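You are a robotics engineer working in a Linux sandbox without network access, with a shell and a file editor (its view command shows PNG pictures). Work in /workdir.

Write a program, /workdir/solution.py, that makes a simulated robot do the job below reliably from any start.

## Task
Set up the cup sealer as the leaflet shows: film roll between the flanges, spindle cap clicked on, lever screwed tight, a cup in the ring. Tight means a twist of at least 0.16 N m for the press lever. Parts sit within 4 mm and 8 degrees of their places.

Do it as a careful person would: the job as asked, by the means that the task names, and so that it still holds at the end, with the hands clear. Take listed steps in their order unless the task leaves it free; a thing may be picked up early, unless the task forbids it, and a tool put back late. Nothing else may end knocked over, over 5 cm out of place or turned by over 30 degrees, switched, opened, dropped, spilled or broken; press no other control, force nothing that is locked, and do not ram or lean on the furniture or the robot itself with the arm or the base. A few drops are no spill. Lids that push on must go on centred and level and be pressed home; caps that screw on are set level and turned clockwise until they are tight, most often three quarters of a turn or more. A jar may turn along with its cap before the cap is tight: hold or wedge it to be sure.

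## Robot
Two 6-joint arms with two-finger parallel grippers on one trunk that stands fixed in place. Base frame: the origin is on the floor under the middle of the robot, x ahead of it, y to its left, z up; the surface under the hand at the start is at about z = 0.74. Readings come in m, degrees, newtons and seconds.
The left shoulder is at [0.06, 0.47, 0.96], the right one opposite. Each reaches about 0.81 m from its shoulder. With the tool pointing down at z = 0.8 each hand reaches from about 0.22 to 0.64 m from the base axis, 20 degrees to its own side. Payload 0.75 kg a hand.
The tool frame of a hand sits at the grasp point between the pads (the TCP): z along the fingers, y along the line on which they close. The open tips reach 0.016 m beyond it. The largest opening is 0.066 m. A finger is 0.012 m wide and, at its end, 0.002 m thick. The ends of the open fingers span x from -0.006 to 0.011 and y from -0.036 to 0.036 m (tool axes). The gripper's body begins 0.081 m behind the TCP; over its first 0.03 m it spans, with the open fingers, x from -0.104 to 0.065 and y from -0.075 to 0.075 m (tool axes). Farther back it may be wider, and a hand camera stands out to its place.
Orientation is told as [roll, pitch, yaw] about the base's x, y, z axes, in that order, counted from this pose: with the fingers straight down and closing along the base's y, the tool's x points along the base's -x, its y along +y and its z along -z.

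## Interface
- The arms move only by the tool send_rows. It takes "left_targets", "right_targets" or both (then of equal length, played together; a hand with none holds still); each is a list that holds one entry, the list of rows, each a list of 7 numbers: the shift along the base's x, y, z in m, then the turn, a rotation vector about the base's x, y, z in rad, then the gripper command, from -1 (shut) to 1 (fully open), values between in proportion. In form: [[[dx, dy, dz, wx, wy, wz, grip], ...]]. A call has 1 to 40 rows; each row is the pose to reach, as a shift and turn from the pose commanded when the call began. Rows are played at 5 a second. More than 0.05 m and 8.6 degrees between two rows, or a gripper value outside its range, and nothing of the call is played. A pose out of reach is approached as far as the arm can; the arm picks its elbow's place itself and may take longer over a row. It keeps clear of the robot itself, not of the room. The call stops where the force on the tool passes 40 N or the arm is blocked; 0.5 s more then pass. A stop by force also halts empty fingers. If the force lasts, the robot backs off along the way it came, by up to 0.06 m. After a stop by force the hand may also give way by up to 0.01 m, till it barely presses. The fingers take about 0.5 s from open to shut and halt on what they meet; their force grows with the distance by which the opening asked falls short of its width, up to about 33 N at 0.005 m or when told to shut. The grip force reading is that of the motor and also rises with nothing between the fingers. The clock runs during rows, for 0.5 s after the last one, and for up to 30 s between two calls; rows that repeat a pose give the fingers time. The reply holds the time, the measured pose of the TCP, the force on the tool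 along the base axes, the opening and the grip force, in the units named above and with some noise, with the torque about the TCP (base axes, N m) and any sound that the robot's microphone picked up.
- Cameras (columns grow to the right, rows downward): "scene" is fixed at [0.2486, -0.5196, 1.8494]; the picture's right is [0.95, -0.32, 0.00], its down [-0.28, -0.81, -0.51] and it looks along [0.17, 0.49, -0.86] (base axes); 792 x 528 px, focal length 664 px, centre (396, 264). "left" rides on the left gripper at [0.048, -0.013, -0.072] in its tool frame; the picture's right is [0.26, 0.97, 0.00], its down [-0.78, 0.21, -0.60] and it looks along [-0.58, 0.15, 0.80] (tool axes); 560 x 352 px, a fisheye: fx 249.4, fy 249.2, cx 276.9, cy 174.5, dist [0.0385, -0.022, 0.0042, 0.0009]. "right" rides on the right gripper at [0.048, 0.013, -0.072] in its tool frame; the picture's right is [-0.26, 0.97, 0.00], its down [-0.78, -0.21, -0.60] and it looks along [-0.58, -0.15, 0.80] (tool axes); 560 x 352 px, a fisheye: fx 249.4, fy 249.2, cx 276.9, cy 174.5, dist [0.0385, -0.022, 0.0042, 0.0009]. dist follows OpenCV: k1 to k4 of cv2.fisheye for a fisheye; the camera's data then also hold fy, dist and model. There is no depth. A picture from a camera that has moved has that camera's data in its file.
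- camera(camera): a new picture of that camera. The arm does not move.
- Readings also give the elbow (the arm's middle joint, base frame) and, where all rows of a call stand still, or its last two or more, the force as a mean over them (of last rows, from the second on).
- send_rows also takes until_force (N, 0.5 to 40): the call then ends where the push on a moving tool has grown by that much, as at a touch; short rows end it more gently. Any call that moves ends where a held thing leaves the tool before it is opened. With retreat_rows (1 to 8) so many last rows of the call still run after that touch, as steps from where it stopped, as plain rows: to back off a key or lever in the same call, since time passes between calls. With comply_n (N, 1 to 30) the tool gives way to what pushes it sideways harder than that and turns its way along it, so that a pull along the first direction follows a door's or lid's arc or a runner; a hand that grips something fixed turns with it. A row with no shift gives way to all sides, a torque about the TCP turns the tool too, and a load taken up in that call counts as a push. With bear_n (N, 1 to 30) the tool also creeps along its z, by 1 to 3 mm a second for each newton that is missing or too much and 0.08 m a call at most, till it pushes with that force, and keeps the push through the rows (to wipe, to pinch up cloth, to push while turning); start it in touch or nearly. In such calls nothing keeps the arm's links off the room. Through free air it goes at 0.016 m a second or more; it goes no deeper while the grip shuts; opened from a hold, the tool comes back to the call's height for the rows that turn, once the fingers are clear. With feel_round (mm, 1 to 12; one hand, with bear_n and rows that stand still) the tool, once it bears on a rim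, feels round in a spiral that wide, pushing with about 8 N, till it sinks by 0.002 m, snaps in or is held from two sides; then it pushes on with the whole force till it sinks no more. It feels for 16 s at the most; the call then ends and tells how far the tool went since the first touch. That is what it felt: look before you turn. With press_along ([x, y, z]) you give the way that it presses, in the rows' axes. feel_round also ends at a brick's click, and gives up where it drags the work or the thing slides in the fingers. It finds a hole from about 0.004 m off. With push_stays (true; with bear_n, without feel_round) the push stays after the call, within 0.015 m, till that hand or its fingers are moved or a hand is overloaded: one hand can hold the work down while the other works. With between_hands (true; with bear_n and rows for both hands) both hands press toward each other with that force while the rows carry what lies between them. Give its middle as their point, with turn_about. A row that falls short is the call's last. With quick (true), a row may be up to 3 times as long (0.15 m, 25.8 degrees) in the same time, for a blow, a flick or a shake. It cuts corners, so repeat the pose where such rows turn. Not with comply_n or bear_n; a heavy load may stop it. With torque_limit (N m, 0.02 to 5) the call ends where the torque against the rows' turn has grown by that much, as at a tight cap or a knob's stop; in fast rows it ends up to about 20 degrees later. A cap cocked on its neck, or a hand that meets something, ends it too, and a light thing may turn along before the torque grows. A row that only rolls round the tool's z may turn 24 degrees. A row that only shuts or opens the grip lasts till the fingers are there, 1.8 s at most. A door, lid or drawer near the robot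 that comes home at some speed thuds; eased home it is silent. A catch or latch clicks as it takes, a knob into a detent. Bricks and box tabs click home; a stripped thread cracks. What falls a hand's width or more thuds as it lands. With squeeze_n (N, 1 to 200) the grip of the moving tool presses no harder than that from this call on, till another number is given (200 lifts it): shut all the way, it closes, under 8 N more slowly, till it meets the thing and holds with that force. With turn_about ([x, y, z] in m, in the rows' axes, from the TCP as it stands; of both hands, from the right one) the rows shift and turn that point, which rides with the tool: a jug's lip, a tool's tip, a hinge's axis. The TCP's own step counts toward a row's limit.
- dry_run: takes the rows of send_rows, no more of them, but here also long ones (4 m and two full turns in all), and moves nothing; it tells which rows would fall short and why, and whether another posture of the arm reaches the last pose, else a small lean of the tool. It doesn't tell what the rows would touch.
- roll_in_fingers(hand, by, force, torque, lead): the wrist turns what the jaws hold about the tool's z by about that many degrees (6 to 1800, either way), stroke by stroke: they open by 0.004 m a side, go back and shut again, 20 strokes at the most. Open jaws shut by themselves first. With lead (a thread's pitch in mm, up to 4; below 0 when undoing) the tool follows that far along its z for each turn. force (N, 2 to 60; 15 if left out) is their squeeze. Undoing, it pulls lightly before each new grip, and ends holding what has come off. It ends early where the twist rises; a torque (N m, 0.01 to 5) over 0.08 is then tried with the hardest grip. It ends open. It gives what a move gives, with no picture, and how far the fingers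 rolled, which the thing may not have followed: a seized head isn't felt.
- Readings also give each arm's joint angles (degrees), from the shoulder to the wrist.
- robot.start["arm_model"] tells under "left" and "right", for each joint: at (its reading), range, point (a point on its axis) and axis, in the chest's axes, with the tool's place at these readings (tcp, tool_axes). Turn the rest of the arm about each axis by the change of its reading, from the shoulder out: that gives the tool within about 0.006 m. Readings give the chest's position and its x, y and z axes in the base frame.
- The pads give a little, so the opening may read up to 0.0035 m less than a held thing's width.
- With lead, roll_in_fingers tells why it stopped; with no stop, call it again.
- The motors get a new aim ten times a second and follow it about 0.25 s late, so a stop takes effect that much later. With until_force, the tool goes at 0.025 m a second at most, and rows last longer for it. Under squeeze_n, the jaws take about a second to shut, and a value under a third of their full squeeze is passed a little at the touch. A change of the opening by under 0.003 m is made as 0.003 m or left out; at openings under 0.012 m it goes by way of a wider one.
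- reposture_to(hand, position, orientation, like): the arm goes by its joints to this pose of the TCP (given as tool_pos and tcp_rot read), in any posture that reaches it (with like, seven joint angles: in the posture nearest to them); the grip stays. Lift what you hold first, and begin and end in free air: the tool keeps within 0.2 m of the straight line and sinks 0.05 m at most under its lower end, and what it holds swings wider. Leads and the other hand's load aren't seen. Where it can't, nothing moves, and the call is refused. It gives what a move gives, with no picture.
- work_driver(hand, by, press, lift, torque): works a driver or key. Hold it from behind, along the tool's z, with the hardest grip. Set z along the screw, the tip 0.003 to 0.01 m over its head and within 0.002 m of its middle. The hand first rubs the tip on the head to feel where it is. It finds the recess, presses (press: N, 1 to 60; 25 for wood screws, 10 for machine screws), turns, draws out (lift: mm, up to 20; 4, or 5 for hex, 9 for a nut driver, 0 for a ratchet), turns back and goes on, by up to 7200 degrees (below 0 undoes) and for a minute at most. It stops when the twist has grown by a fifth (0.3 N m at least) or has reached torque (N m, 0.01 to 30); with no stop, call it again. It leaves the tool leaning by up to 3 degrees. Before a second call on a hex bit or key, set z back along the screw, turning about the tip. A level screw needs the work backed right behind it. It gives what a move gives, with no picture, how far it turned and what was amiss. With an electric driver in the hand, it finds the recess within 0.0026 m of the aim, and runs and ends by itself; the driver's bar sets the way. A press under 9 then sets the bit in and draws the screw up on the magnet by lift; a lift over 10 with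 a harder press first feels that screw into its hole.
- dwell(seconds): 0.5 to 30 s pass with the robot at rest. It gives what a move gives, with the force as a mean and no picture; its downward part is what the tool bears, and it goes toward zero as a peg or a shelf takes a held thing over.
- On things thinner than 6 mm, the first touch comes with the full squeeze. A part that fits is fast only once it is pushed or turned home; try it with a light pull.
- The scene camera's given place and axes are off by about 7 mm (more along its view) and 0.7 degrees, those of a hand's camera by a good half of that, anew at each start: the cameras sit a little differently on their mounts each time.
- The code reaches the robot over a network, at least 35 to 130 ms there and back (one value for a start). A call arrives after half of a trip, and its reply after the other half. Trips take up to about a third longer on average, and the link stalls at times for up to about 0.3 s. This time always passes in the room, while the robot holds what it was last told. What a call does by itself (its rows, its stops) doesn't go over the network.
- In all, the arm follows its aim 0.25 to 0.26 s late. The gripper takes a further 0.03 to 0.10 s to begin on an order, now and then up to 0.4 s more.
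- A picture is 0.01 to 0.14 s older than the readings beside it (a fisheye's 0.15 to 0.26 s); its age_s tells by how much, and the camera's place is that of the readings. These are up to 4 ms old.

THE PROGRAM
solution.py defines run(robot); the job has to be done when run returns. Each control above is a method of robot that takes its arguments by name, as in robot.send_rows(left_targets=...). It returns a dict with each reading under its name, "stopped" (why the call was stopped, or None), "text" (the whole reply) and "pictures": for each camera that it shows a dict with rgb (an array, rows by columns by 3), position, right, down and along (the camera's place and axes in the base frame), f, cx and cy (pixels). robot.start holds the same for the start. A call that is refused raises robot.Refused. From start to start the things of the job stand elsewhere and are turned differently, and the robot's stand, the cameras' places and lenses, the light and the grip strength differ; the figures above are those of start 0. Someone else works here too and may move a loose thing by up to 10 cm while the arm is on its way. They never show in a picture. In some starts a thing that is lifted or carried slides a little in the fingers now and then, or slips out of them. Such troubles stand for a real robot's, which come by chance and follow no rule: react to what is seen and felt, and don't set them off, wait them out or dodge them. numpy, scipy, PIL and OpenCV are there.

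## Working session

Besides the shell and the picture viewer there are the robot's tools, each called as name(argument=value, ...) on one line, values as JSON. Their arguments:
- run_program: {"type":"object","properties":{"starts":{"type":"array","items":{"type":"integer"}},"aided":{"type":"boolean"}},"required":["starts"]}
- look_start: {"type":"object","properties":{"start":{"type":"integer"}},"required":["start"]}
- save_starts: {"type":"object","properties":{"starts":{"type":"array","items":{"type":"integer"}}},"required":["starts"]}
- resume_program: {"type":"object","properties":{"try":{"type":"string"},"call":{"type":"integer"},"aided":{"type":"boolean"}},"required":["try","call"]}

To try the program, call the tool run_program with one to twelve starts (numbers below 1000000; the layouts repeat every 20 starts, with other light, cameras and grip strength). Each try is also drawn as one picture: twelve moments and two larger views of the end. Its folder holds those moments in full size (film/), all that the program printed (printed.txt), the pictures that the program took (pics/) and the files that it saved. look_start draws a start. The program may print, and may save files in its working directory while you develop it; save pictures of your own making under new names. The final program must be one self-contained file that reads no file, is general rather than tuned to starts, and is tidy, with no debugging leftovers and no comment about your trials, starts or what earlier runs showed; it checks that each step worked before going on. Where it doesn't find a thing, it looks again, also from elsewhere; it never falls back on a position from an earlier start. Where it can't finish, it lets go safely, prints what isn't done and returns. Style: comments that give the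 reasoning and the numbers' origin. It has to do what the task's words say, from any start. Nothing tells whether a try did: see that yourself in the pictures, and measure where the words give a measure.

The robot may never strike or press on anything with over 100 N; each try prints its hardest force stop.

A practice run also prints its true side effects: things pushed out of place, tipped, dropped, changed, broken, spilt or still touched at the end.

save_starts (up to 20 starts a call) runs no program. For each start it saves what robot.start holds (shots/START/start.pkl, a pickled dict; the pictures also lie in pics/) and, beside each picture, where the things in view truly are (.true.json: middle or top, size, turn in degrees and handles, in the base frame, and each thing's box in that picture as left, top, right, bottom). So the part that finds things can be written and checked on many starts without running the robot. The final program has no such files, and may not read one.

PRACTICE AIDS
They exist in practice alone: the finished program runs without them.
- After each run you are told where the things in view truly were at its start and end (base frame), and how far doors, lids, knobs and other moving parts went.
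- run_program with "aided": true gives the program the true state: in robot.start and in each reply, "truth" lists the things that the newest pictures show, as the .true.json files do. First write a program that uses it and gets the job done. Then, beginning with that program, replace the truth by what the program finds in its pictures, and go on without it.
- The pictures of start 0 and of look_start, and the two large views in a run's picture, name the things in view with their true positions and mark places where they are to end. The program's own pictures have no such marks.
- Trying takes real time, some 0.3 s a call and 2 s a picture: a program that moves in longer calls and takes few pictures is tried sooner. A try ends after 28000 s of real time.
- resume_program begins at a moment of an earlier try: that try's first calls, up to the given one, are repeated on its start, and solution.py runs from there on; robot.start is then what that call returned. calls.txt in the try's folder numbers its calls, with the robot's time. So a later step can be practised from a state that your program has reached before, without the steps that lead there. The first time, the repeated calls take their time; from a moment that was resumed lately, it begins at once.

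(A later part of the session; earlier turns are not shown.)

```bash
cd /workdir && ./build.sh && cp solution.py tmp/solution_059.py && rm -rf tmp/src_059 && cp -r src tmp/src_059 && cat src/head.py src/a_geom.py src/b_shape.py src/d_arm.py
```

```text
import copy
import functools
import math

import cv2
import numpy as np
from scipy.spatial import cKDTree
from scipy.spatial.transform import Rotation

cv2.setNumThreads(1)  # the pictures are small

# ---------------------------------------------------------------- geometry

EX, EY, EZ = np.eye(3)
DOWN = np.diag([-1.0, 1.0, -1.0])  # tool axes at roll = pitch = yaw = 0
MM = 0.001
DEG = math.pi / 180


def unit(v):
    v = np.asarray(v, float)
    return v / max(np.linalg.norm(v), 1e-12)


def norm(v):
    return float(np.linalg.norm(v))


def wrap(angle):
    return (angle + math.pi) % (2 * math.pi) - math.pi


def rot(vector):
    return cv2.Rodrigues(np.asarray(vector, float))[0]


def rot_vector(R):
    return Rotation.from_matrix(R).as_rotvec()


def rot_x(a):
    c, s = math.cos(a), math.sin(a)
    return np.array([[1, 0, 0], [0, c, -s], [0, s, c]])


def rot_y(a):
    c, s = math.cos(a), math.sin(a)
    return np.array([[c, 0, s], [0, 1, 0], [-s, 0, c]])


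def rot_z(a):
    c, s = math.cos(a), math.sin(a)
    return np.array([[c, -s, 0], [s, c, 0], [0, 0, 1]])


def pose(R=None, p=(0, 0, 0)):
    T = np.eye(4)
    if R is not None:
        T[:3, :3] = R
    T[:3, 3] = p
    return T


def shift(p):
    return pose(None, p)


def twist(d):
    """The small motion with rotation vector d[:3] and shift d[3:]."""
    return pose(rot(d[:3]), d[3:6])


def untwist(T):
    return np.r_[rot_vector(T[:3, :3]), T[:3, 3]]


def inv(T):
    return pose(T[:3, :3].T, -T[:3, :3].T @ T[:3, 3])


def apply(T, points):
    return np.asarray(points, float) @ T[:3, :3].T + T[:3, 3]


def frame(z, y, p=(0, 0, 0)):
    """The pose at p with this z axis and a y axis as near to y as can be."""
    z = unit(z)
    y = unit(y - z * np.dot(z, y))
    return pose(np.c_[np.cross(y, z), y, z], p)


def turned(T, vector, centre):
    """T turned by a rotation vector about a point."""
    R = rot(vector)
    return pose(R, centre - R @ centre) @ T


def swing(a, b):
    """The shortest rotation vector that takes direction a to direction b."""
    c = np.cross(a, b)
    return unit(c) * math.atan2(norm(c), np.dot(a, b))


def between(A, B, share):
    w = rot_vector(B[:3, :3] @ A[:3, :3].T)
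    return pose(rot(w * share) @ A[:3, :3], A[:3, 3] + (B[:3, 3] - A[:3, 3]) * share)


def apart(A, B):
    """Distance and angle between two poses."""
    cos = (np.sum(A[:3, :3] * B[:3, :3]) - 1) / 2
    return norm(A[:3, 3] - B[:3, 3]), math.acos(min(1.0, max(-1.0, cos)))


# ---------------------------------------------------------------- edge models

class Shape:
    """A rigid thing as its edges and as the solids that hide them. Built in mm, kept in m."""

    def __init__(self, spacing=3.0, clear=False):
        self.spacing, self.clear = spacing, clear  # a clear thing shows its own far edges
        self.tags = []
        self.points, self.tangents = np.zeros((0, 3)), np.zeros((0, 3))
        self.lengths, self.owners = np.zeros(0), np.zeros(0, int)
        self.cones, self.solids = [], []

    def _tag(self, tag):
        if tag not in self.tags:
            self.tags.append(tag)
        return self.tags.index(tag)

    def _count(self, length):
        return max(2, int(round(length / self.spacing)))

    def _add(self, points, tangents, length, tag):
        n = len(points)
        self.points = np.r_[self.points, points * MM]
        self.tangents = np.r_[self.tangents, tangents]
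        self.lengths = np.r_[self.lengths, np.full(n, length * MM / n)]
        self.owners = np.r_[self.owners, np.full(n, self._tag(tag))]

    def line(self, *corners, tag=""):
        for a, b in zip(np.array(corners[:-1], float), np.array(corners[1:], float)):
            n = self._count(norm(b - a))
            along = (np.arange(n)[:, None] + 0.5) / n
            self._add(a + (b - a) * along, np.tile(unit(b - a), (n, 1)), norm(b - a), tag)
        return self

    def circle(self, centre, radius, axis=2, tag=""):
        n = max(8, self._count(2 * math.pi * radius))
        a = np.arange(n)[:, None] * 2 * math.pi / n
        u, v = np.eye(3)[(axis + 1) % 3], np.eye(3)[(axis + 2) % 3]
        self._add(np.array(centre) + radius * (np.cos(a) * u + np.sin(a) * v),
                  np.cos(a) * v - np.sin(a) * u, 2 * math.pi * radius, tag)
        return self

    def box(self, xs, ys, zs, tag="", edges=True, bore=None):
        """A box; bore = (x, y, radius) is a hole through it along z."""
        if edges:
            for z in zs:
                self.line(*[(xs[i], ys[j], z) for i, j in ((0, 0), (0, 1), (1, 1), (1, 0), (0, 0))], tag=tag)
            for x in xs:
                for y in ys:
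                    self.line((x, y, zs[0]), (x, y, zs[1]), tag=tag)
        ends = np.sort(np.array([xs, ys, zs], float), axis=1) * MM
        self.solids.append((ends[:, 0], ends[:, 1], 2, None, None if bore is None else np.array(bore) * MM))
        return self

    def tube(self, ends, radius, bore=0.0, at=(0, 0), axis=2, tag="", rims=(0, 1), solid=True):
        """A cylinder, or with two radii a cone, along an axis; at gives the other two coordinates."""
        radii = np.broadcast_to(np.array(radius, float), 2)
        centres = np.array([np.insert(np.array(at, float), axis, e) for e in ends])
        for i in rims:
            self.circle(centres[i], radii[i], axis, tag)
            if bore:
                self.circle(centres[i], bore, axis, tag)
        self.cones.append((centres * MM, radii * MM, self._count(abs(ends[1] - ends[0])), self._tag(tag)))
        return self.ring(ends, radii.min(), bore, at, axis) if solid else self

    def ring(self, ends, radius, bore=0.0, at=(0, 0), axis=2):
        """A round solid without edges."""
        low, high = (np.insert(np.add(at, side * radius), axis, end) * MM for side, end in zip((-1.0, 1.0), sorted(ends)))
        self.solids.append((low, high, axis, np.r_[at, radius] * MM, np.r_[at, bore] * MM if bore else None))
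        return self

    def edges(self, eye):
        """Edge points, tangents, lengths and tags, with the outlines of round parts as seen from eye."""
        parts = [(self.points, self.tangents, self.lengths, self.owners)]
        for centres, radii, n, tag in self.cones:
            length = norm(centres[1] - centres[0])
            axis = (centres[1] - centres[0]) / length
            height = (eye - centres[0]) @ axis
            out = eye - centres[0] - height * axis
            cos = (radii[0] + (radii[1] - radii[0]) * height / length) / max(norm(out), 1e-9)
            if abs(cos) < 0.97:
                out = unit(out)
                along = (np.arange(n)[:, None] + 0.5) / n
                for side in (-1, 1):
                    radial = cos * out + side * math.sqrt(1 - cos * cos) * np.cross(axis, out)
                    a, b = centres + radii[:, None] * radial
                    parts.append((a + (b - a) * along, np.tile(unit(b - a), (n, 1)),
                                  np.full(n, length / n), np.full(n, tag)))
        return [np.concatenate(c) for c in zip(*parts)]

    def hides(self, eye, points, margin=-0.4 * MM):
        """Which points have a solid between them and the eye. The solids grow by margin."""
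        d = points - eye
        d[np.abs(d) < 1e-9] = 1e-9
        hidden = np.zeros(len(points), bool)
        if not self.solids:
            return hidden
        near = np.flatnonzero(np.less(*_through_box(eye, d, *self.bounds, margin)))
        for low, high, axis, outer, bore in self.solids if len(near) else []:
            enter, leave = _through_box(eye, d[near], low, high, margin)
            crossed = (enter < leave) & ~hidden[near]
            if not crossed.any():
                continue
            k, enter, leave = near[crossed], enter[crossed], leave[crossed]
            plane = [i for i in range(3) if i != axis]
            if outer is not None:
                a, b = _through_circle(eye[plane] - outer[:2], d[k][:, plane], outer[2] + margin)
                enter, leave = np.maximum(enter, a), np.minimum(leave, b)
            hit = enter < leave
            if bore is not None:
                a, b = _through_circle(eye[plane] - bore[:2], d[k][:, plane], bore[2] - margin)
                hit &= (enter < a) | (leave > b)
            hidden[k] = hit
        return hidden

    def distance(self, points):
        """The distance of points from the solids; below zero inside them."""
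        nearest = np.full(len(points), 9.0)
        for low, high, axis, outer, bore in self.solids:
            out = np.maximum(low - points, points - high)
            plane = [i for i in range(3) if i != axis]
            if outer is not None:
                out[:, plane[0]] = np.linalg.norm(points[:, plane] - outer[:2], axis=1) - outer[2]
                out[:, plane[1]] = -9.0
            if bore is not None:
                out[:, plane[0]] = np.maximum(out[:, plane[0]],
                                              bore[2] - np.linalg.norm(points[:, plane] - bore[:2], axis=1))
            nearest = np.minimum(nearest, np.linalg.norm(np.maximum(out, 0), axis=1) + np.minimum(out.max(1), 0))
        return nearest

    def bounds(self):
        return np.min([s[0] for s in self.solids], axis=0), np.max([s[1] for s in self.solids], axis=0)

    def balls(self):
        """Balls (x, y, z, radius) that stand for the shape while it is carried."""
        balls = [np.c_[self.points, np.zeros(len(self.points))][::max(1, len(self.points) // 40)]]
        for centres, radii, _, _ in self.cones:
            count = int(norm(centres[1] - centres[0]) / max(radii.min(), 15 * MM))
            if count > 1:
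                balls.append(np.linspace(*np.c_[centres, radii], count + 2)[1:-1])
        return np.concatenate(balls)


def _through_box(origin, d, low, high, margin):
    """Where the segments from origin to origin + d enter and leave a box."""
    a, b = ((low - margin - origin) / d).T, ((high + margin - origin) / d).T
    first, last = np.minimum(a, b), np.maximum(a, b)
    return (np.maximum(np.maximum(first[0], first[1]), np.maximum(first[2], 0)),
            np.minimum(np.minimum(last[0], last[1]), np.minimum(last[2], 1)))


def _through_circle(origin, d, radius):
    """Where rays enter and leave a circle about zero; an empty span for those that miss it."""
    a, b = (d * d).sum(1), d @ origin
    disc = b * b - a * (origin @ origin - radius * radius)
    root = np.sqrt(np.maximum(disc, 0))
    return np.where(disc > 0, (-b - root) / a, 9.0), np.where(disc > 0, (-b + root) / a, -9.0)


# ---------------------------------------------------------------- arm kinematics

# Link lengths and joint ranges as robot.start["arm_model"] gives them.
SHOULDER = {"left": np.array([0.06, 0.47, 0.96]), "right": np.array([0.06, -0.47, 0.96])}
SENSE = {"left": -1.0, "right": 1.0}  # the left arm's three rolling joints count the other way
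UPPER_ARM, FOREARM, HAND = np.array([0.0595, 0.0, 0.3]), 0.3, 0.1998
RANGES = np.array([[-175, 175], [-104, 70], [2, 178], [-175, 175], [-105, 126], [-175, 175]]) * DEG
# The hand cameras on their nominal mounts, in the tool frame.
MOUNT = {side: frame((-0.577, -0.152 * s, 0.8024), np.array([-0.7756, -0.2052 * s, -0.597]),
                     (0.0483, 0.0127 * s, -0.0724)) for side, s in SENSE.items()}


def chain(side, q):
    """The tool pose, and a point on and the direction of each joint's axis."""
    s = SENSE[side]
    R1 = rot_z(s * q[0])
    elbow = SHOULDER[side] + R1 @ rot_y(q[1]) @ UPPER_ARM
    R3 = R1 @ rot_y(q[1] + q[2])
    wrist = elbow + FOREARM * R3[:, 2]
    R4 = R3 @ rot_z(s * q[3])
    R6 = R4 @ rot_y(q[4]) @ rot_z(s * q[5])
    return (pose(R6, wrist + HAND * R6[:, 2]),
            np.array([SHOULDER[side], SHOULDER[side], elbow, wrist, wrist, wrist]),
            np.array([s * EZ, R1[:, 1], R1[:, 1], s * R3[:, 2], R4[:, 1], s * R6[:, 2]]))


def forward(side, q):
    return chain(side, q)[0]


def inverse(side, T):
    """The joint angles for tool poses, elbow up and wrist bent forward. Out of reach, the elbow comes out straight."""
    s = SENSE[side]
    x, y, z = np.moveaxis(T[..., :3, 3] - HAND * T[..., :3, 2] - SHOULDER[side], -1, 0)
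    upper, lean = norm(UPPER_ARM), math.atan2(UPPER_ARM[0], UPPER_ARM[2])
    cos = np.clip((x * x + y * y + z * z - upper ** 2 - FOREARM ** 2) / (2 * upper * FOREARM), -1, 1)
    bend, waist = np.arccos(cos), np.arctan2(y, x)
    shoulder = np.arctan2(np.hypot(x, y), z) - lean - np.arctan2(FOREARM * np.sin(bend), upper + FOREARM * cos)
    forearm = Rotation.from_euler("ZY", np.c_[np.ravel(waist), np.ravel(shoulder + bend + lean)])
    M = forearm.inv().as_matrix().reshape(T[..., :3, :3].shape) @ T[..., :3, :3]
    return np.stack([s * waist, shoulder, bend + lean, s * np.arctan2(M[..., 1, 2], M[..., 0, 2]),
                     np.arccos(np.clip(M[..., 2, 2], -1, 1)), s * np.arctan2(M[..., 2, 1], -M[..., 2, 0])], axis=-1)


def forward_many(side, Q):
    """Tool poses and elbows for many postures."""
    s = SENSE[side]
    upper = Rotation.from_euler("ZY", np.c_[s * Q[:, 0], Q[:, 1]])
    fore = upper * Rotation.from_euler("Y", Q[:, 2:3])
    T = np.tile(np.eye(4), (len(Q), 1, 1))
    T[:, :3, :3] = (fore * Rotation.from_euler("ZYZ", Q[:, 3:] * (s, 1, s))).as_matrix()
    elbows = SHOULDER[side] + upper.apply(UPPER_ARM)
    T[:, :3, 3] = elbows + fore.apply((0, 0, FOREARM)) + HAND * T[:, :3, 2]
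    return T, elbows


def jacobian(side, q, point):
    """The tool's turn and the shift of a point that rides on it, for each joint's turn."""
    _, points, axes = chain(side, q)
    return np.c_[axes, np.cross(axes, point - points)].T


def moments(side, q):
    """Gravity's moment about each joint in N m. Upper arm, forearm and hand of such an arm weigh about 0.8 kg each."""
    T, points, axes = chain(side, q)
    centres = np.array([0.3 * points[1] + 0.7 * points[2], 0.4 * points[2] + 0.6 * points[3], apply(T, (-0.02, 0, -0.1))])
    borne = np.array([centres[k:].sum(0) - len(centres[k:]) * p for k, p in zip((0, 0, 1, 2, 2, 2), points)])
    return (np.cross(borne, (0, 0, -0.8 * 9.81)) * axes).sum(1)


# The postures in use: inside the ranges by more than the readings err, the elbow never quite straight and
# the wrist never straight, as there the robot's choice of joints for a pose can't be foreseen.
LOWEST = np.array([-100, -95, 24, -165, 16, -168]) * DEG
HIGHEST = np.array([100, 66, 168, 165, 120, 168]) * DEG
WELL_BENT = 48 * DEG  # with a straighter elbow, the joints' friction alone reads as 25 N and more, near the stop at 40 N


def slack(Q):
    """How far postures are inside those bounds."""
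    return np.minimum(Q - LOWEST, HIGHEST - Q).min(-1)
```

```bash
cd /workdir && cat src/c_view.py src/g_calibration.py src/i_scene.py
```

```text
# ---------------------------------------------------------------- pictures and edge fitting

class View:
    """One picture with its lens and its pose in the base frame."""

    def __init__(self, picture):
        self.rgb = np.asarray(picture["rgb"])[:, :, :3]
        self.height, self.width = self.rgb.shape[:2]
        self.focal = np.array([picture["f"], picture.get("fy", picture["f"])], np.float32)
        self.centre = np.array([picture["cx"], picture["cy"]], np.float32)
        self.dist = np.array(picture["dist"], np.float32) if picture.get("model") == "fisheye" else None
        self.given = frame(picture["along"], np.array(picture["down"], float), picture["position"])
        self.pose = self.given
        self.doubt = np.zeros((6, 6))  # the pose errs by twist(doubt @ z), z being a unit normal
        self.blockers = {}  # name: (shape, pose) of the things that may be in the way
        self.usable = np.zeros((self.height, self.width), bool)
        self.usable[3:-3, 3:-3] = True
        if self.dist is not None:
            rows, columns = np.indices(self.usable.shape)
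            # The fisheye's image circle ends about 280 px from its centre.
            self.usable &= np.hypot(columns - self.centre[0], rows - self.centre[1]) < 272
        self.wood = self.read = None  # the table's tone in this camera, and the arm's readings
        self.source, self.by_hue = self, False  # copies of a view share what is worked out from its pixels
        self.maps, self.colours = {}, None

    def project(self, points):
        if self.dist is None:
            return self.centre + self.focal * points[..., :2] / np.maximum(points[..., 2:], 1e-3)
        r = np.maximum(np.hypot(points[..., 0], points[..., 1]), 1e-9)
        return self.centre + self.focal * points[..., :2] * (self._bend(np.arctan2(r, points[..., 2])) / r)[..., None]

    def _bend(self, angle):
        k, a = self.dist, angle * angle
        return angle * (1 + a * (k[0] + a * (k[1] + a * (k[2] + a * k[3]))))

    def rays(self, pixels):
        d = (np.asarray(pixels, float) - self.centre) / self.focal
        r = np.maximum(np.linalg.norm(d, axis=-1, keepdims=True), 1e-9)
        if self.dist is None:
            angle = np.arctan(r)
        else:
            angle = r.copy()
            for _ in range(5):
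                angle += r - self._bend(angle)
        return np.concatenate([d / r * np.sin(angle), np.cos(angle)], axis=-1)

    def lookup(self, image, pixels):
        """Nearest pixel values; outside the picture those of its border."""
        u = np.clip(np.rint(pixels[..., 0]), 0, self.width - 1).astype(int)
        v = np.clip(np.rint(pixels[..., 1]), 0, self.height - 1).astype(int)
        return image[v, u]

    def hues(self):
        """The same view with the edges of hue alone: the glint on a steel rod outshines its outline but has no hue."""
        view = copy.copy(self)
        view.by_hue = True
        return view

    def edge_maps(self, blur):
        """For each of 8 edge directions, how near every second pixel is to such an edge (up to 127)."""
        if (self.by_hue, blur) not in self.maps:
            gx, gy, light = gradients(self.source, self.by_hue)
            xx, xy, yy = (cv2.transform(a * b, np.ones((1, a.shape[2]))) for a, b in ((gx, gx), (gx, gy), (gy, gy)))
            maps = {1: [], 2: [], 3: [], 4: []}
            for a in np.arange(8) * math.pi / 8:
                c, s = math.cos(a), math.sin(a)
                across = np.maximum(c * c * xx + 2 * c * s * xy + s * s * yy, 0)
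                along = np.maximum(xx + yy - across, 0)
                strength = cv2.GaussianBlur(edge_strength(np.sqrt(across) - 1.5 * np.sqrt(along), light) * self.usable, (0, 0), 0.8)
                # Less what is usual round about, or print and clutter would bear out any shape.
                for size, planes in maps.items():
                    spread = cv2.dilate(strength, cv2.getStructuringElement(cv2.MORPH_ELLIPSE, (2 * size + 1,) * 2))[::2, ::2]
                    near = cv2.GaussianBlur(spread, (0, 0), 0.3 * size) - 0.8 * cv2.blur(spread, (21, 21))
                    planes.append((127 * near * self.usable[::2, ::2]).astype(np.int8))
            self.maps.update({(self.by_hue, size): np.array(planes) for size, planes in maps.items()})
        return self.maps[self.by_hue, blur]

    def sees(self, points, ignore=(), margin=1.5 * MM):
        """The pixels of points, and which of these are in sight."""
        local = apply(inv(self.pose), points)
        pixels = self.project(local)
        seen = (local[:, 2] > 0.01) & self.lookup(self.usable, pixels)
        for name, (shape, T) in self.blockers.items():
            if name not in ignore and seen.any():
                back = inv(T)
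                seen[seen] = ~shape.hides(apply(back, self.pose[:3, 3]), apply(back, points[seen]), margin)
        return pixels, seen


@functools.lru_cache(maxsize=5)
def gradients(view, by_hue):
    """x and y gradients of brightness and two colour differences, or of hue alone, and the local brightness."""
    if by_hue:
        r, g, b = cv2.split(110 * np.log(cv2.GaussianBlur(view.rgb.astype(np.float32), (0, 0), 0.8) + 20))
        planes, light = cv2.merge([r - g, b - g]), np.full(r.shape, 60, np.float32)
    else:
        r, g, b = cv2.split(view.rgb.astype(np.float32))
        light = cv2.GaussianBlur(0.3 * r + 0.5 * g + 0.2 * b, (0, 0), 0.6)
        planes = np.dstack([light, cv2.GaussianBlur(cv2.merge([r - g, 0.5 * (r + g) - b]), (0, 0), 0.9)])
        light = cv2.GaussianBlur(light, (0, 0), 1.5)
    return cv2.Scharr(planes, cv2.CV_32F, 1, 0) / 32, cv2.Scharr(planes, cv2.CV_32F, 0, 1) / 32, light


def edge_strength(gradient, light):
    """Gradients as 0 to 1: relative to the brightness, above the grain, and saturating so that glints don't rule."""
    g = np.maximum(gradient - 0.7, 0) / (light + 25)
    return g / (g + 0.025)


class Outline:
    """The edge points of a shape that a view should show."""

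    def __init__(self, view, shape, T, ignore=()):
        self.view, self.shape, self.pose = view, shape, T
        M = inv(view.pose) @ T
        eye = inv(M)[:3, 3]
        points, tangents, lengths, owners = shape.edges(eye)
        pixels, seen = view.sees(apply(T, points), ignore)
        k = np.flatnonzero(seen)
        k = k[shape.clear | ~shape.hides(eye, points[k])]
        step = view.project(apply(M, points[k] + tangents[k] * MM)) - pixels[k]
        scale = np.maximum(np.linalg.norm(step, axis=1), 1e-6)
        self.index, self.points, self.pixels, self.owners = k, points[k], pixels[k], owners[k]
        self.normals = np.c_[-step[:, 1], step[:, 0]] / scale[:, None]
        # Each point counts for the length of edge that it stands for, up to 4 px.
        self.weights = np.minimum(scale * lengths[k] / MM / 4, 1.0)

    def search(self, reach):
        """Find the candidate edges up to reach px to either side of each point."""
        gx, gy, light = gradients(self.view.source, self.view.by_hue)
        offsets = np.arange(-reach - 1, reach + 2, dtype=np.float32)
        n = self.normals[:, None, :]
        t = np.stack([n[..., 1], -n[..., 0]], axis=-1)
        line = self.pixels[:, None, :] + offsets[None, :, None] * n

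        def sample(image, at):
            return cv2.remap(image, at.astype(np.float32), None, cv2.INTER_LINEAR, borderMode=cv2.BORDER_REPLICATE)

        x, y = (sum(sample(g, line + d * t) for d in (-1.5, 0, 1.5)) / 3 for g in (gx, gy))
        across = np.linalg.norm(x * n[..., :1] + y * n[..., 1:], axis=2)
        along = np.linalg.norm(x * t[..., :1] + y * t[..., 1:], axis=2)
        before, here, after = across[:, :-2], across[:, 1:-1], across[:, 2:]
        peak = (here >= before) & (here > after) & self.view.lookup(self.view.usable, line[:, 1:-1])
        self.offsets = offsets[1:-1] + np.where(peak, 0.5 * (after - before) / np.maximum(2 * here - before - after, 1e-6), 0)
        self.strengths = peak * edge_strength(here - 1.2 * along[:, 1:-1], sample(light, line)[:, 1:-1])
        # Two model edges under 2.5 px apart melt into one in the picture, which then lies on neither.
        i, j = cKDTree(self.pixels).query_pairs(4.0, output_type="ndarray").T
        gap = np.abs(((self.pixels[i] - self.pixels[j]) * self.normals[i]).sum(1))
        melt = (gap > 0.7) & (gap < 2.5) & (np.abs((self.normals[i] * self.normals[j]).sum(1)) > 0.95)
        self.trust = np.ones(len(self.pixels))
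        self.trust[np.r_[i[melt], j[melt]]] = 0.25

    def moved(self, T):
        """How far each point moves across its edge when the shape goes to this pose."""
        return ((self.view.project(apply(inv(self.view.pose) @ T, self.points)) - self.pixels) * self.normals).sum(1)

    def scores(self, moves, blur, count=160):
        """How well the picture's edges bear out the shape after each of the moves, which must leave its aspect much the same."""
        if self.weights.sum() < 3:
            return np.zeros(len(moves))
        view, total = self.view, np.cumsum(self.weights)
        k = np.searchsorted(total, (np.arange(count) + 0.5) * total[-1] / count)
        bins = np.rint(np.arctan2(self.normals[k, 1], self.normals[k, 0]) * 8 / math.pi).astype(int) % 8
        points, maps, out = apply(self.pose, self.points[k]).astype(np.float32), view.edge_maps(blur), []
        for chunk in np.array_split((inv(view.pose) @ moves).astype(np.float32), len(moves) // 400 + 1):
            pixels = view.project(points @ chunk[:, :3, :3].transpose(0, 2, 1) + chunk[:, None, :3, 3])
            u = np.clip(np.rint(pixels[..., 0] / 2), 0, maps.shape[2] - 1).astype(int)
            v = np.clip(np.rint(pixels[..., 1] / 2), 0, maps.shape[1] - 1).astype(int)
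            out.append(maps[bins, v, u].mean(1) / 127)
        return np.concatenate(out)

    def match(self, moved, sigma):
        """Each point's distance to the edge that probably is its own, and how sure that is."""
        gaps = self.offsets - moved[:, None]
        odds = self.strengths * np.exp(-0.5 * (gaps / sigma) ** 2)
        total = odds.sum(1)
        return (odds * gaps).sum(1) / (total + 1e-9), total / (total + 0.15)


class Fit:
    """Fits the pose place(x) of a shape to the edges in some views. x is scaled so that its prior is a unit normal.

    Each view's own pose may give way within its doubt."""

    def __init__(self, views, shape, place, x, reaches=(4, 3, 2, 2), ignore=()):
        size = len(x)
        x = np.r_[x, np.zeros(6 * len(views))]
        self.shape = shape

        def seen(k, x):
            view = views[k]
            return view.pose @ twist(view.doubt @ x[size + 6 * k:][:6]) @ inv(view.pose) @ place(x[:size])

        for reach in reaches:
            found = []
            for k, view in enumerate(views):
                T = seen(k, x)
                outline = Outline(view, shape, T, ignore)
                if len(outline.points) >= 4:
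                    outline.search(reach + 1)
                    chain = np.zeros((6, len(x)))
                    for i in [*range(size), *range(size + 6 * k, size + 6 * k + 6)]:
                        chain[:, i] = _small_twist(inv(T) @ seen(k, x + 1e-3 * np.eye(len(x))[i])) / 1e-3
                    slopes = np.array([outline.moved(T @ twist(1e-5 * e)) for e in np.eye(6)]).T / 1e-5
                    found.append((k, outline, slopes @ chain))
            for sigma in np.maximum(np.array([0.6, 0.5, 0.4]) * reach, 0.8):
                information, pull = np.eye(len(x)), -x
                for k, outline, J in found:
                    gap, sure = outline.match(outline.moved(seen(k, x)), sigma)
                    # Neighbouring points err alike, so one counts as 1.5 px although it's measured to 0.3 px.
                    w = outline.weights * outline.trust * sure / (1.5 ** 2 + 0.3 * sigma ** 2)
                    information = information + J.T @ (J * w[:, None])
                    pull = pull + J.T @ (w * gap)
                x += np.linalg.solve(information, pull)
        self.x, self.pose, self.surprise = x[:size], place(x[:size]), float(x @ x)
        self.covariance = np.linalg.inv(information)[:size, :size]
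        self.seen = [seen(k, x) for k in range(len(views))]  # the pose as each view has it
        self.found = [(o, o.match(o.moved(seen(k, x)), 1.0)[1]) for k, o, _ in found]
        self.sizes, self.supports = np.zeros((2, len(views)))  # how much edge each view should show, and does show
        for (k, _, _), (outline, sure) in zip(found, self.found):
            self.sizes[k], self.supports[k] = outline.weights.sum(), outline.weights @ sure
        self.support = self.supports.sum()
        self.share = self.support / max(self.sizes.sum(), 1e-9)
        # The same with the views counting alike, as long as each has a fair length of edge to show.
        counts = np.minimum(1.0, 30 / (self.sizes + 1e-9))
        self.agreement = counts @ self.supports / max(counts @ self.sizes, 1e-9)


def _small_twist(T):
    return np.array([T[2, 1], T[0, 2], T[1, 0], *T[:3, 3]])


def grid(*axes):
    return np.stack(np.meshgrid(*axes, indexing="ij"), axis=-1).reshape(-1, len(axes))


def twists(vectors):
    moves = np.tile(np.eye(4), (len(vectors), 1, 1))
    moves[:, :3, :3] = Rotation.from_rotvec(vectors[:, :3]).as_matrix()
    moves[:, :3, 3] = vectors[:, 3:]
    return moves


def shifts(vectors):
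    return twists(np.c_[np.zeros((len(vectors), 3)), vectors])


def track(views, shape, before, spread, after=np.eye(4), ignore=()):
    """Fit a shape that is expected at before @ twist(spread @ z) @ after, z being a unit normal.

    Where the doubt spans more than a few pixels, likely poses are first drawn by lot and scored."""

    def place(z):
        return before @ twist(spread @ z) @ after

    size = spread.shape[1]
    starts = np.zeros((1, size))
    outlines = [Outline(view, shape, before @ after, ignore) for view in views]
    weights = np.concatenate([o.weights for o in outlines])
    slopes = np.array([np.concatenate([o.moved(place(0.01 * e)) for o in outlines]) for e in np.eye(size)]) / 0.01
    squares, ways = np.linalg.eigh((slopes * weights) @ slopes.T / (weights.sum() + 1e-9))
    pixels = np.sqrt(np.maximum(squares, 1e-9))
    if pixels.max() > 2.5:
        lots = np.random.default_rng(0)
        Z = lots.normal(size=(3000, size)) * 1.4
        for blur in (4, 2, 1):
            moves = before @ twists(Z @ spread.T) @ inv(before)
            scores = sum(o.weights.sum() * o.scores(moves, blur, 160 // len(views)) for o in outlines) / weights.sum()
            best = Z[np.argsort(0.002 * (Z * Z).sum(1) - scores)[:40]]
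            Z = np.repeat(best, 30, axis=0) + (lots.normal(size=(1200, size)) * np.minimum(0.5, 0.5 * blur / pixels)) @ ways.T
        for z in best:
            if len(starts) < 4 and np.linalg.norm((starts[1:] - z) @ ways * pixels, axis=1).min(initial=9) > 2:
                starts = np.r_[starts, [z]]
    return max((Fit(views, shape, place, z, ignore=ignore) for z in starts), key=lambda f: f.share - 0.003 * f.surprise)
# ---------------------------------------------------------------- where the hands truly are

class Calibration:
    """A Kalman filter for the sealer's place and for each arm's errors, fed by every hand picture of the sealer.

    The readings of an arm are off by a constant angle at each joint and by a bend that grows with gravity's
    moment. A small offset of the hand takes up what the fit of the camera to the fingers leaves over."""

    ARM_DOUBT = np.r_[np.array([0.6, 0.6, 0.6, 2.2, 2.2, 2.2]) * DEG,  # joint offsets
                      np.array([0.01, 0.06, 0.1, 0.4, 0.4, 0.4]) * DEG,  # bend per N m
                      [0.4 * DEG] * 3, [1 * MM] * 3]  # the hand's offset
    LEFT_OVER = np.array([0.15 * DEG] * 3 + [0.7 * MM] * 3)  # what this model misses in a single picture
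    PLACE = {"left": slice(3, 21), "right": slice(21, 39)}

    def __init__(self):
        self.begin(np.zeros(3))

    def begin(self, place):
        """Start afresh from the sealer's place (x, y, yaw) as the scene picture has it, which is good to about 2 cm."""
        self.x = np.r_[place, np.zeros(36)]
        self.P = np.diag(np.r_[20 * MM, 20 * MM, 1.5 * DEG, self.ARM_DOUBT, self.ARM_DOUBT] ** 2)

    def sealer(self, x=None):
        x = self.x if x is None else x
        return pose(rot_z(x[2]), (x[0], x[1], TABLE + SEALER_RISE * MM))

    def errors(self, side, q, x=None):
        """True joint angles less read ones."""
        own = (self.x if x is None else x)[self.PLACE[side]]
        return own[:6] + own[6:12] * moments(side, q)

    def hand(self, side, x=None):
        return twist((self.x if x is None else x)[self.PLACE[side]][12:])

    def tool(self, side, q, x=None):
        return forward(side, q + self.errors(side, q, x)) @ self.hand(side, x)

    def _expect(self, side, q, mount, x):
        """The sealer's pose in the camera's frame, and its derivatives by the state."""
        def seen(x):
            return inv(self.tool(side, q, x) @ mount) @ self.sealer(x)

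        M = seen(x)
        J, back = np.zeros((6, len(x))), inv(M)
        for i in [0, 1, 2, *range(len(x))[self.PLACE[side]]]:
            J[:, i] = _small_twist(seen(x + 1e-6 * np.eye(len(x))[i]) @ back) / 1e-6
        return M, J

    def learn(self, side, q, mount, view):
        """Fit the sealer in a picture, learn from it, and set the view's pose and doubt as against the sealer."""
        M, J = self._expect(side, q, mount, self.x)
        spread = np.linalg.cholesky(J @ self.P @ J.T + np.diag(self.LEFT_OVER ** 2))
        view.pose, view.doubt = self.tool(side, q) @ mount, np.zeros((6, 6))
        fit = track([view], SEALER, view.pose, spread, M, ("sealer",))
        view.fit = fit if fit.support > 40 and fit.share > 0.5 and norm(fit.x) < 7 else None
        if view.fit is None:
            view.doubt = spread
            return
        seen = inv(view.pose) @ fit.pose
        # The picture's own evidence, with the prior taken out again, as information about a twist of the fitted pose.
        whiten = np.linalg.inv(spread)
        information, pull = whiten.T @ (np.linalg.inv(fit.covariance) - np.eye(6)) @ whiten, whiten.T @ fit.x
        soften = np.linalg.inv(np.eye(6) + information * self.LEFT_OVER ** 2)
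        information, pull = soften @ information, soften @ pull
        x, prior = self.x, np.linalg.inv(self.P)
        for _ in range(3):
            M, J = self._expect(side, q, mount, x)
            total = prior + J.T @ information @ J
            x = x + np.linalg.solve(total, J.T @ (information @ untwist(seen @ inv(M)) + pull) - prior @ (x - self.x))
        self.x, self.P = x, np.linalg.inv(total)
        view.pose, view.doubt = self.sealer() @ inv(seen), spread @ np.linalg.cholesky(fit.covariance)


def fit_mount(side, view, opening):
    """The camera's pose in the frame of the open fingers; the task gives its doubt as 4 mm and 0.4 degrees."""
    spread = np.diag([0.4 * DEG] * 3 + [3 * MM, 3 * MM, 4.5 * MM])
    fit = track([view], finger_shape(opening), view.pose, spread, inv(MOUNT[side]))
    return inv(fit.pose) @ view.pose if fit.share > 0.5 else MOUNT[side]


# ---------------------------------------------------------------- finding the sealer

def on_table(x, y, yaw):
    return pose(rot_z(yaw), (x, y, TABLE))


def scan_scene(view, shape, rest, middle, spans, step, blur):
    """The place on the table (x, y, yaw) within these spans at which the scene picture bears out a large shape best."""
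    places = grid(np.arange(-spans[0], spans[0], step), np.arange(-spans[1], spans[1], step), [0])
    moves, found = shifts(places), []
    for yaw in np.arange(-spans[2], spans[2], 2.5 * DEG):
        scores = Outline(view, shape, on_table(*middle, yaw) @ rest).scores(moves, blur)
        found.append((scores.max(), *(places[scores.argmax(), :2] + middle), yaw))
    return np.array(max(found)[1:])


def find_sealer(view):
    """The sealer's place from the scene picture, and the share of its edges that was found. Corrects view.pose.

    It has to stand where both arms reach it, facing the robot."""
    place = scan_scene(view, SEALER, np.eye(4), (0.47, 0.05), (0.12, 0.18, 25 * DEG), 0.006, 2)
    doubt = np.array([0.01, 0.01, 0.05] + [0.4 * DEG] * 3 + [0.005, 0.005, 0.01])
    fit = Fit([view], SEALER, lambda z: view.given @ inv(view.given @ twist((z * doubt)[3:]))
              @ on_table(*(place + (z * doubt)[:3])), np.zeros(9), (5, 3, 2, 2))
    view.pose = view.given @ twist((fit.x * doubt)[3:])
    return place + (fit.x * doubt)[:3], fit.share


def find_leaflet(view):
    return on_table(*scan_scene(view, LEAFLET, LEAFLET_LEAN, (0.7, -0.28), (0.15, 0.24, 30 * DEG), 0.008, 3)) @ LEAFLET_LEAN


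def refit_leaflet(views, T):
    """The scene picture leaves the leaflet up to 2 cm off; the hands' pictures do better."""
    middle = shift(T[:3, 3])
    spread = np.diag([0.1 * DEG, 0.5 * DEG, 1.5 * DEG, 12 * MM, 12 * MM, 1.5 * MM])
    fit = track(views, LEAFLET, middle, spread, inv(middle) @ T, ("leaflet",))
    return fit.pose if fit.support > 60 and fit.share > 0.4 else T
```

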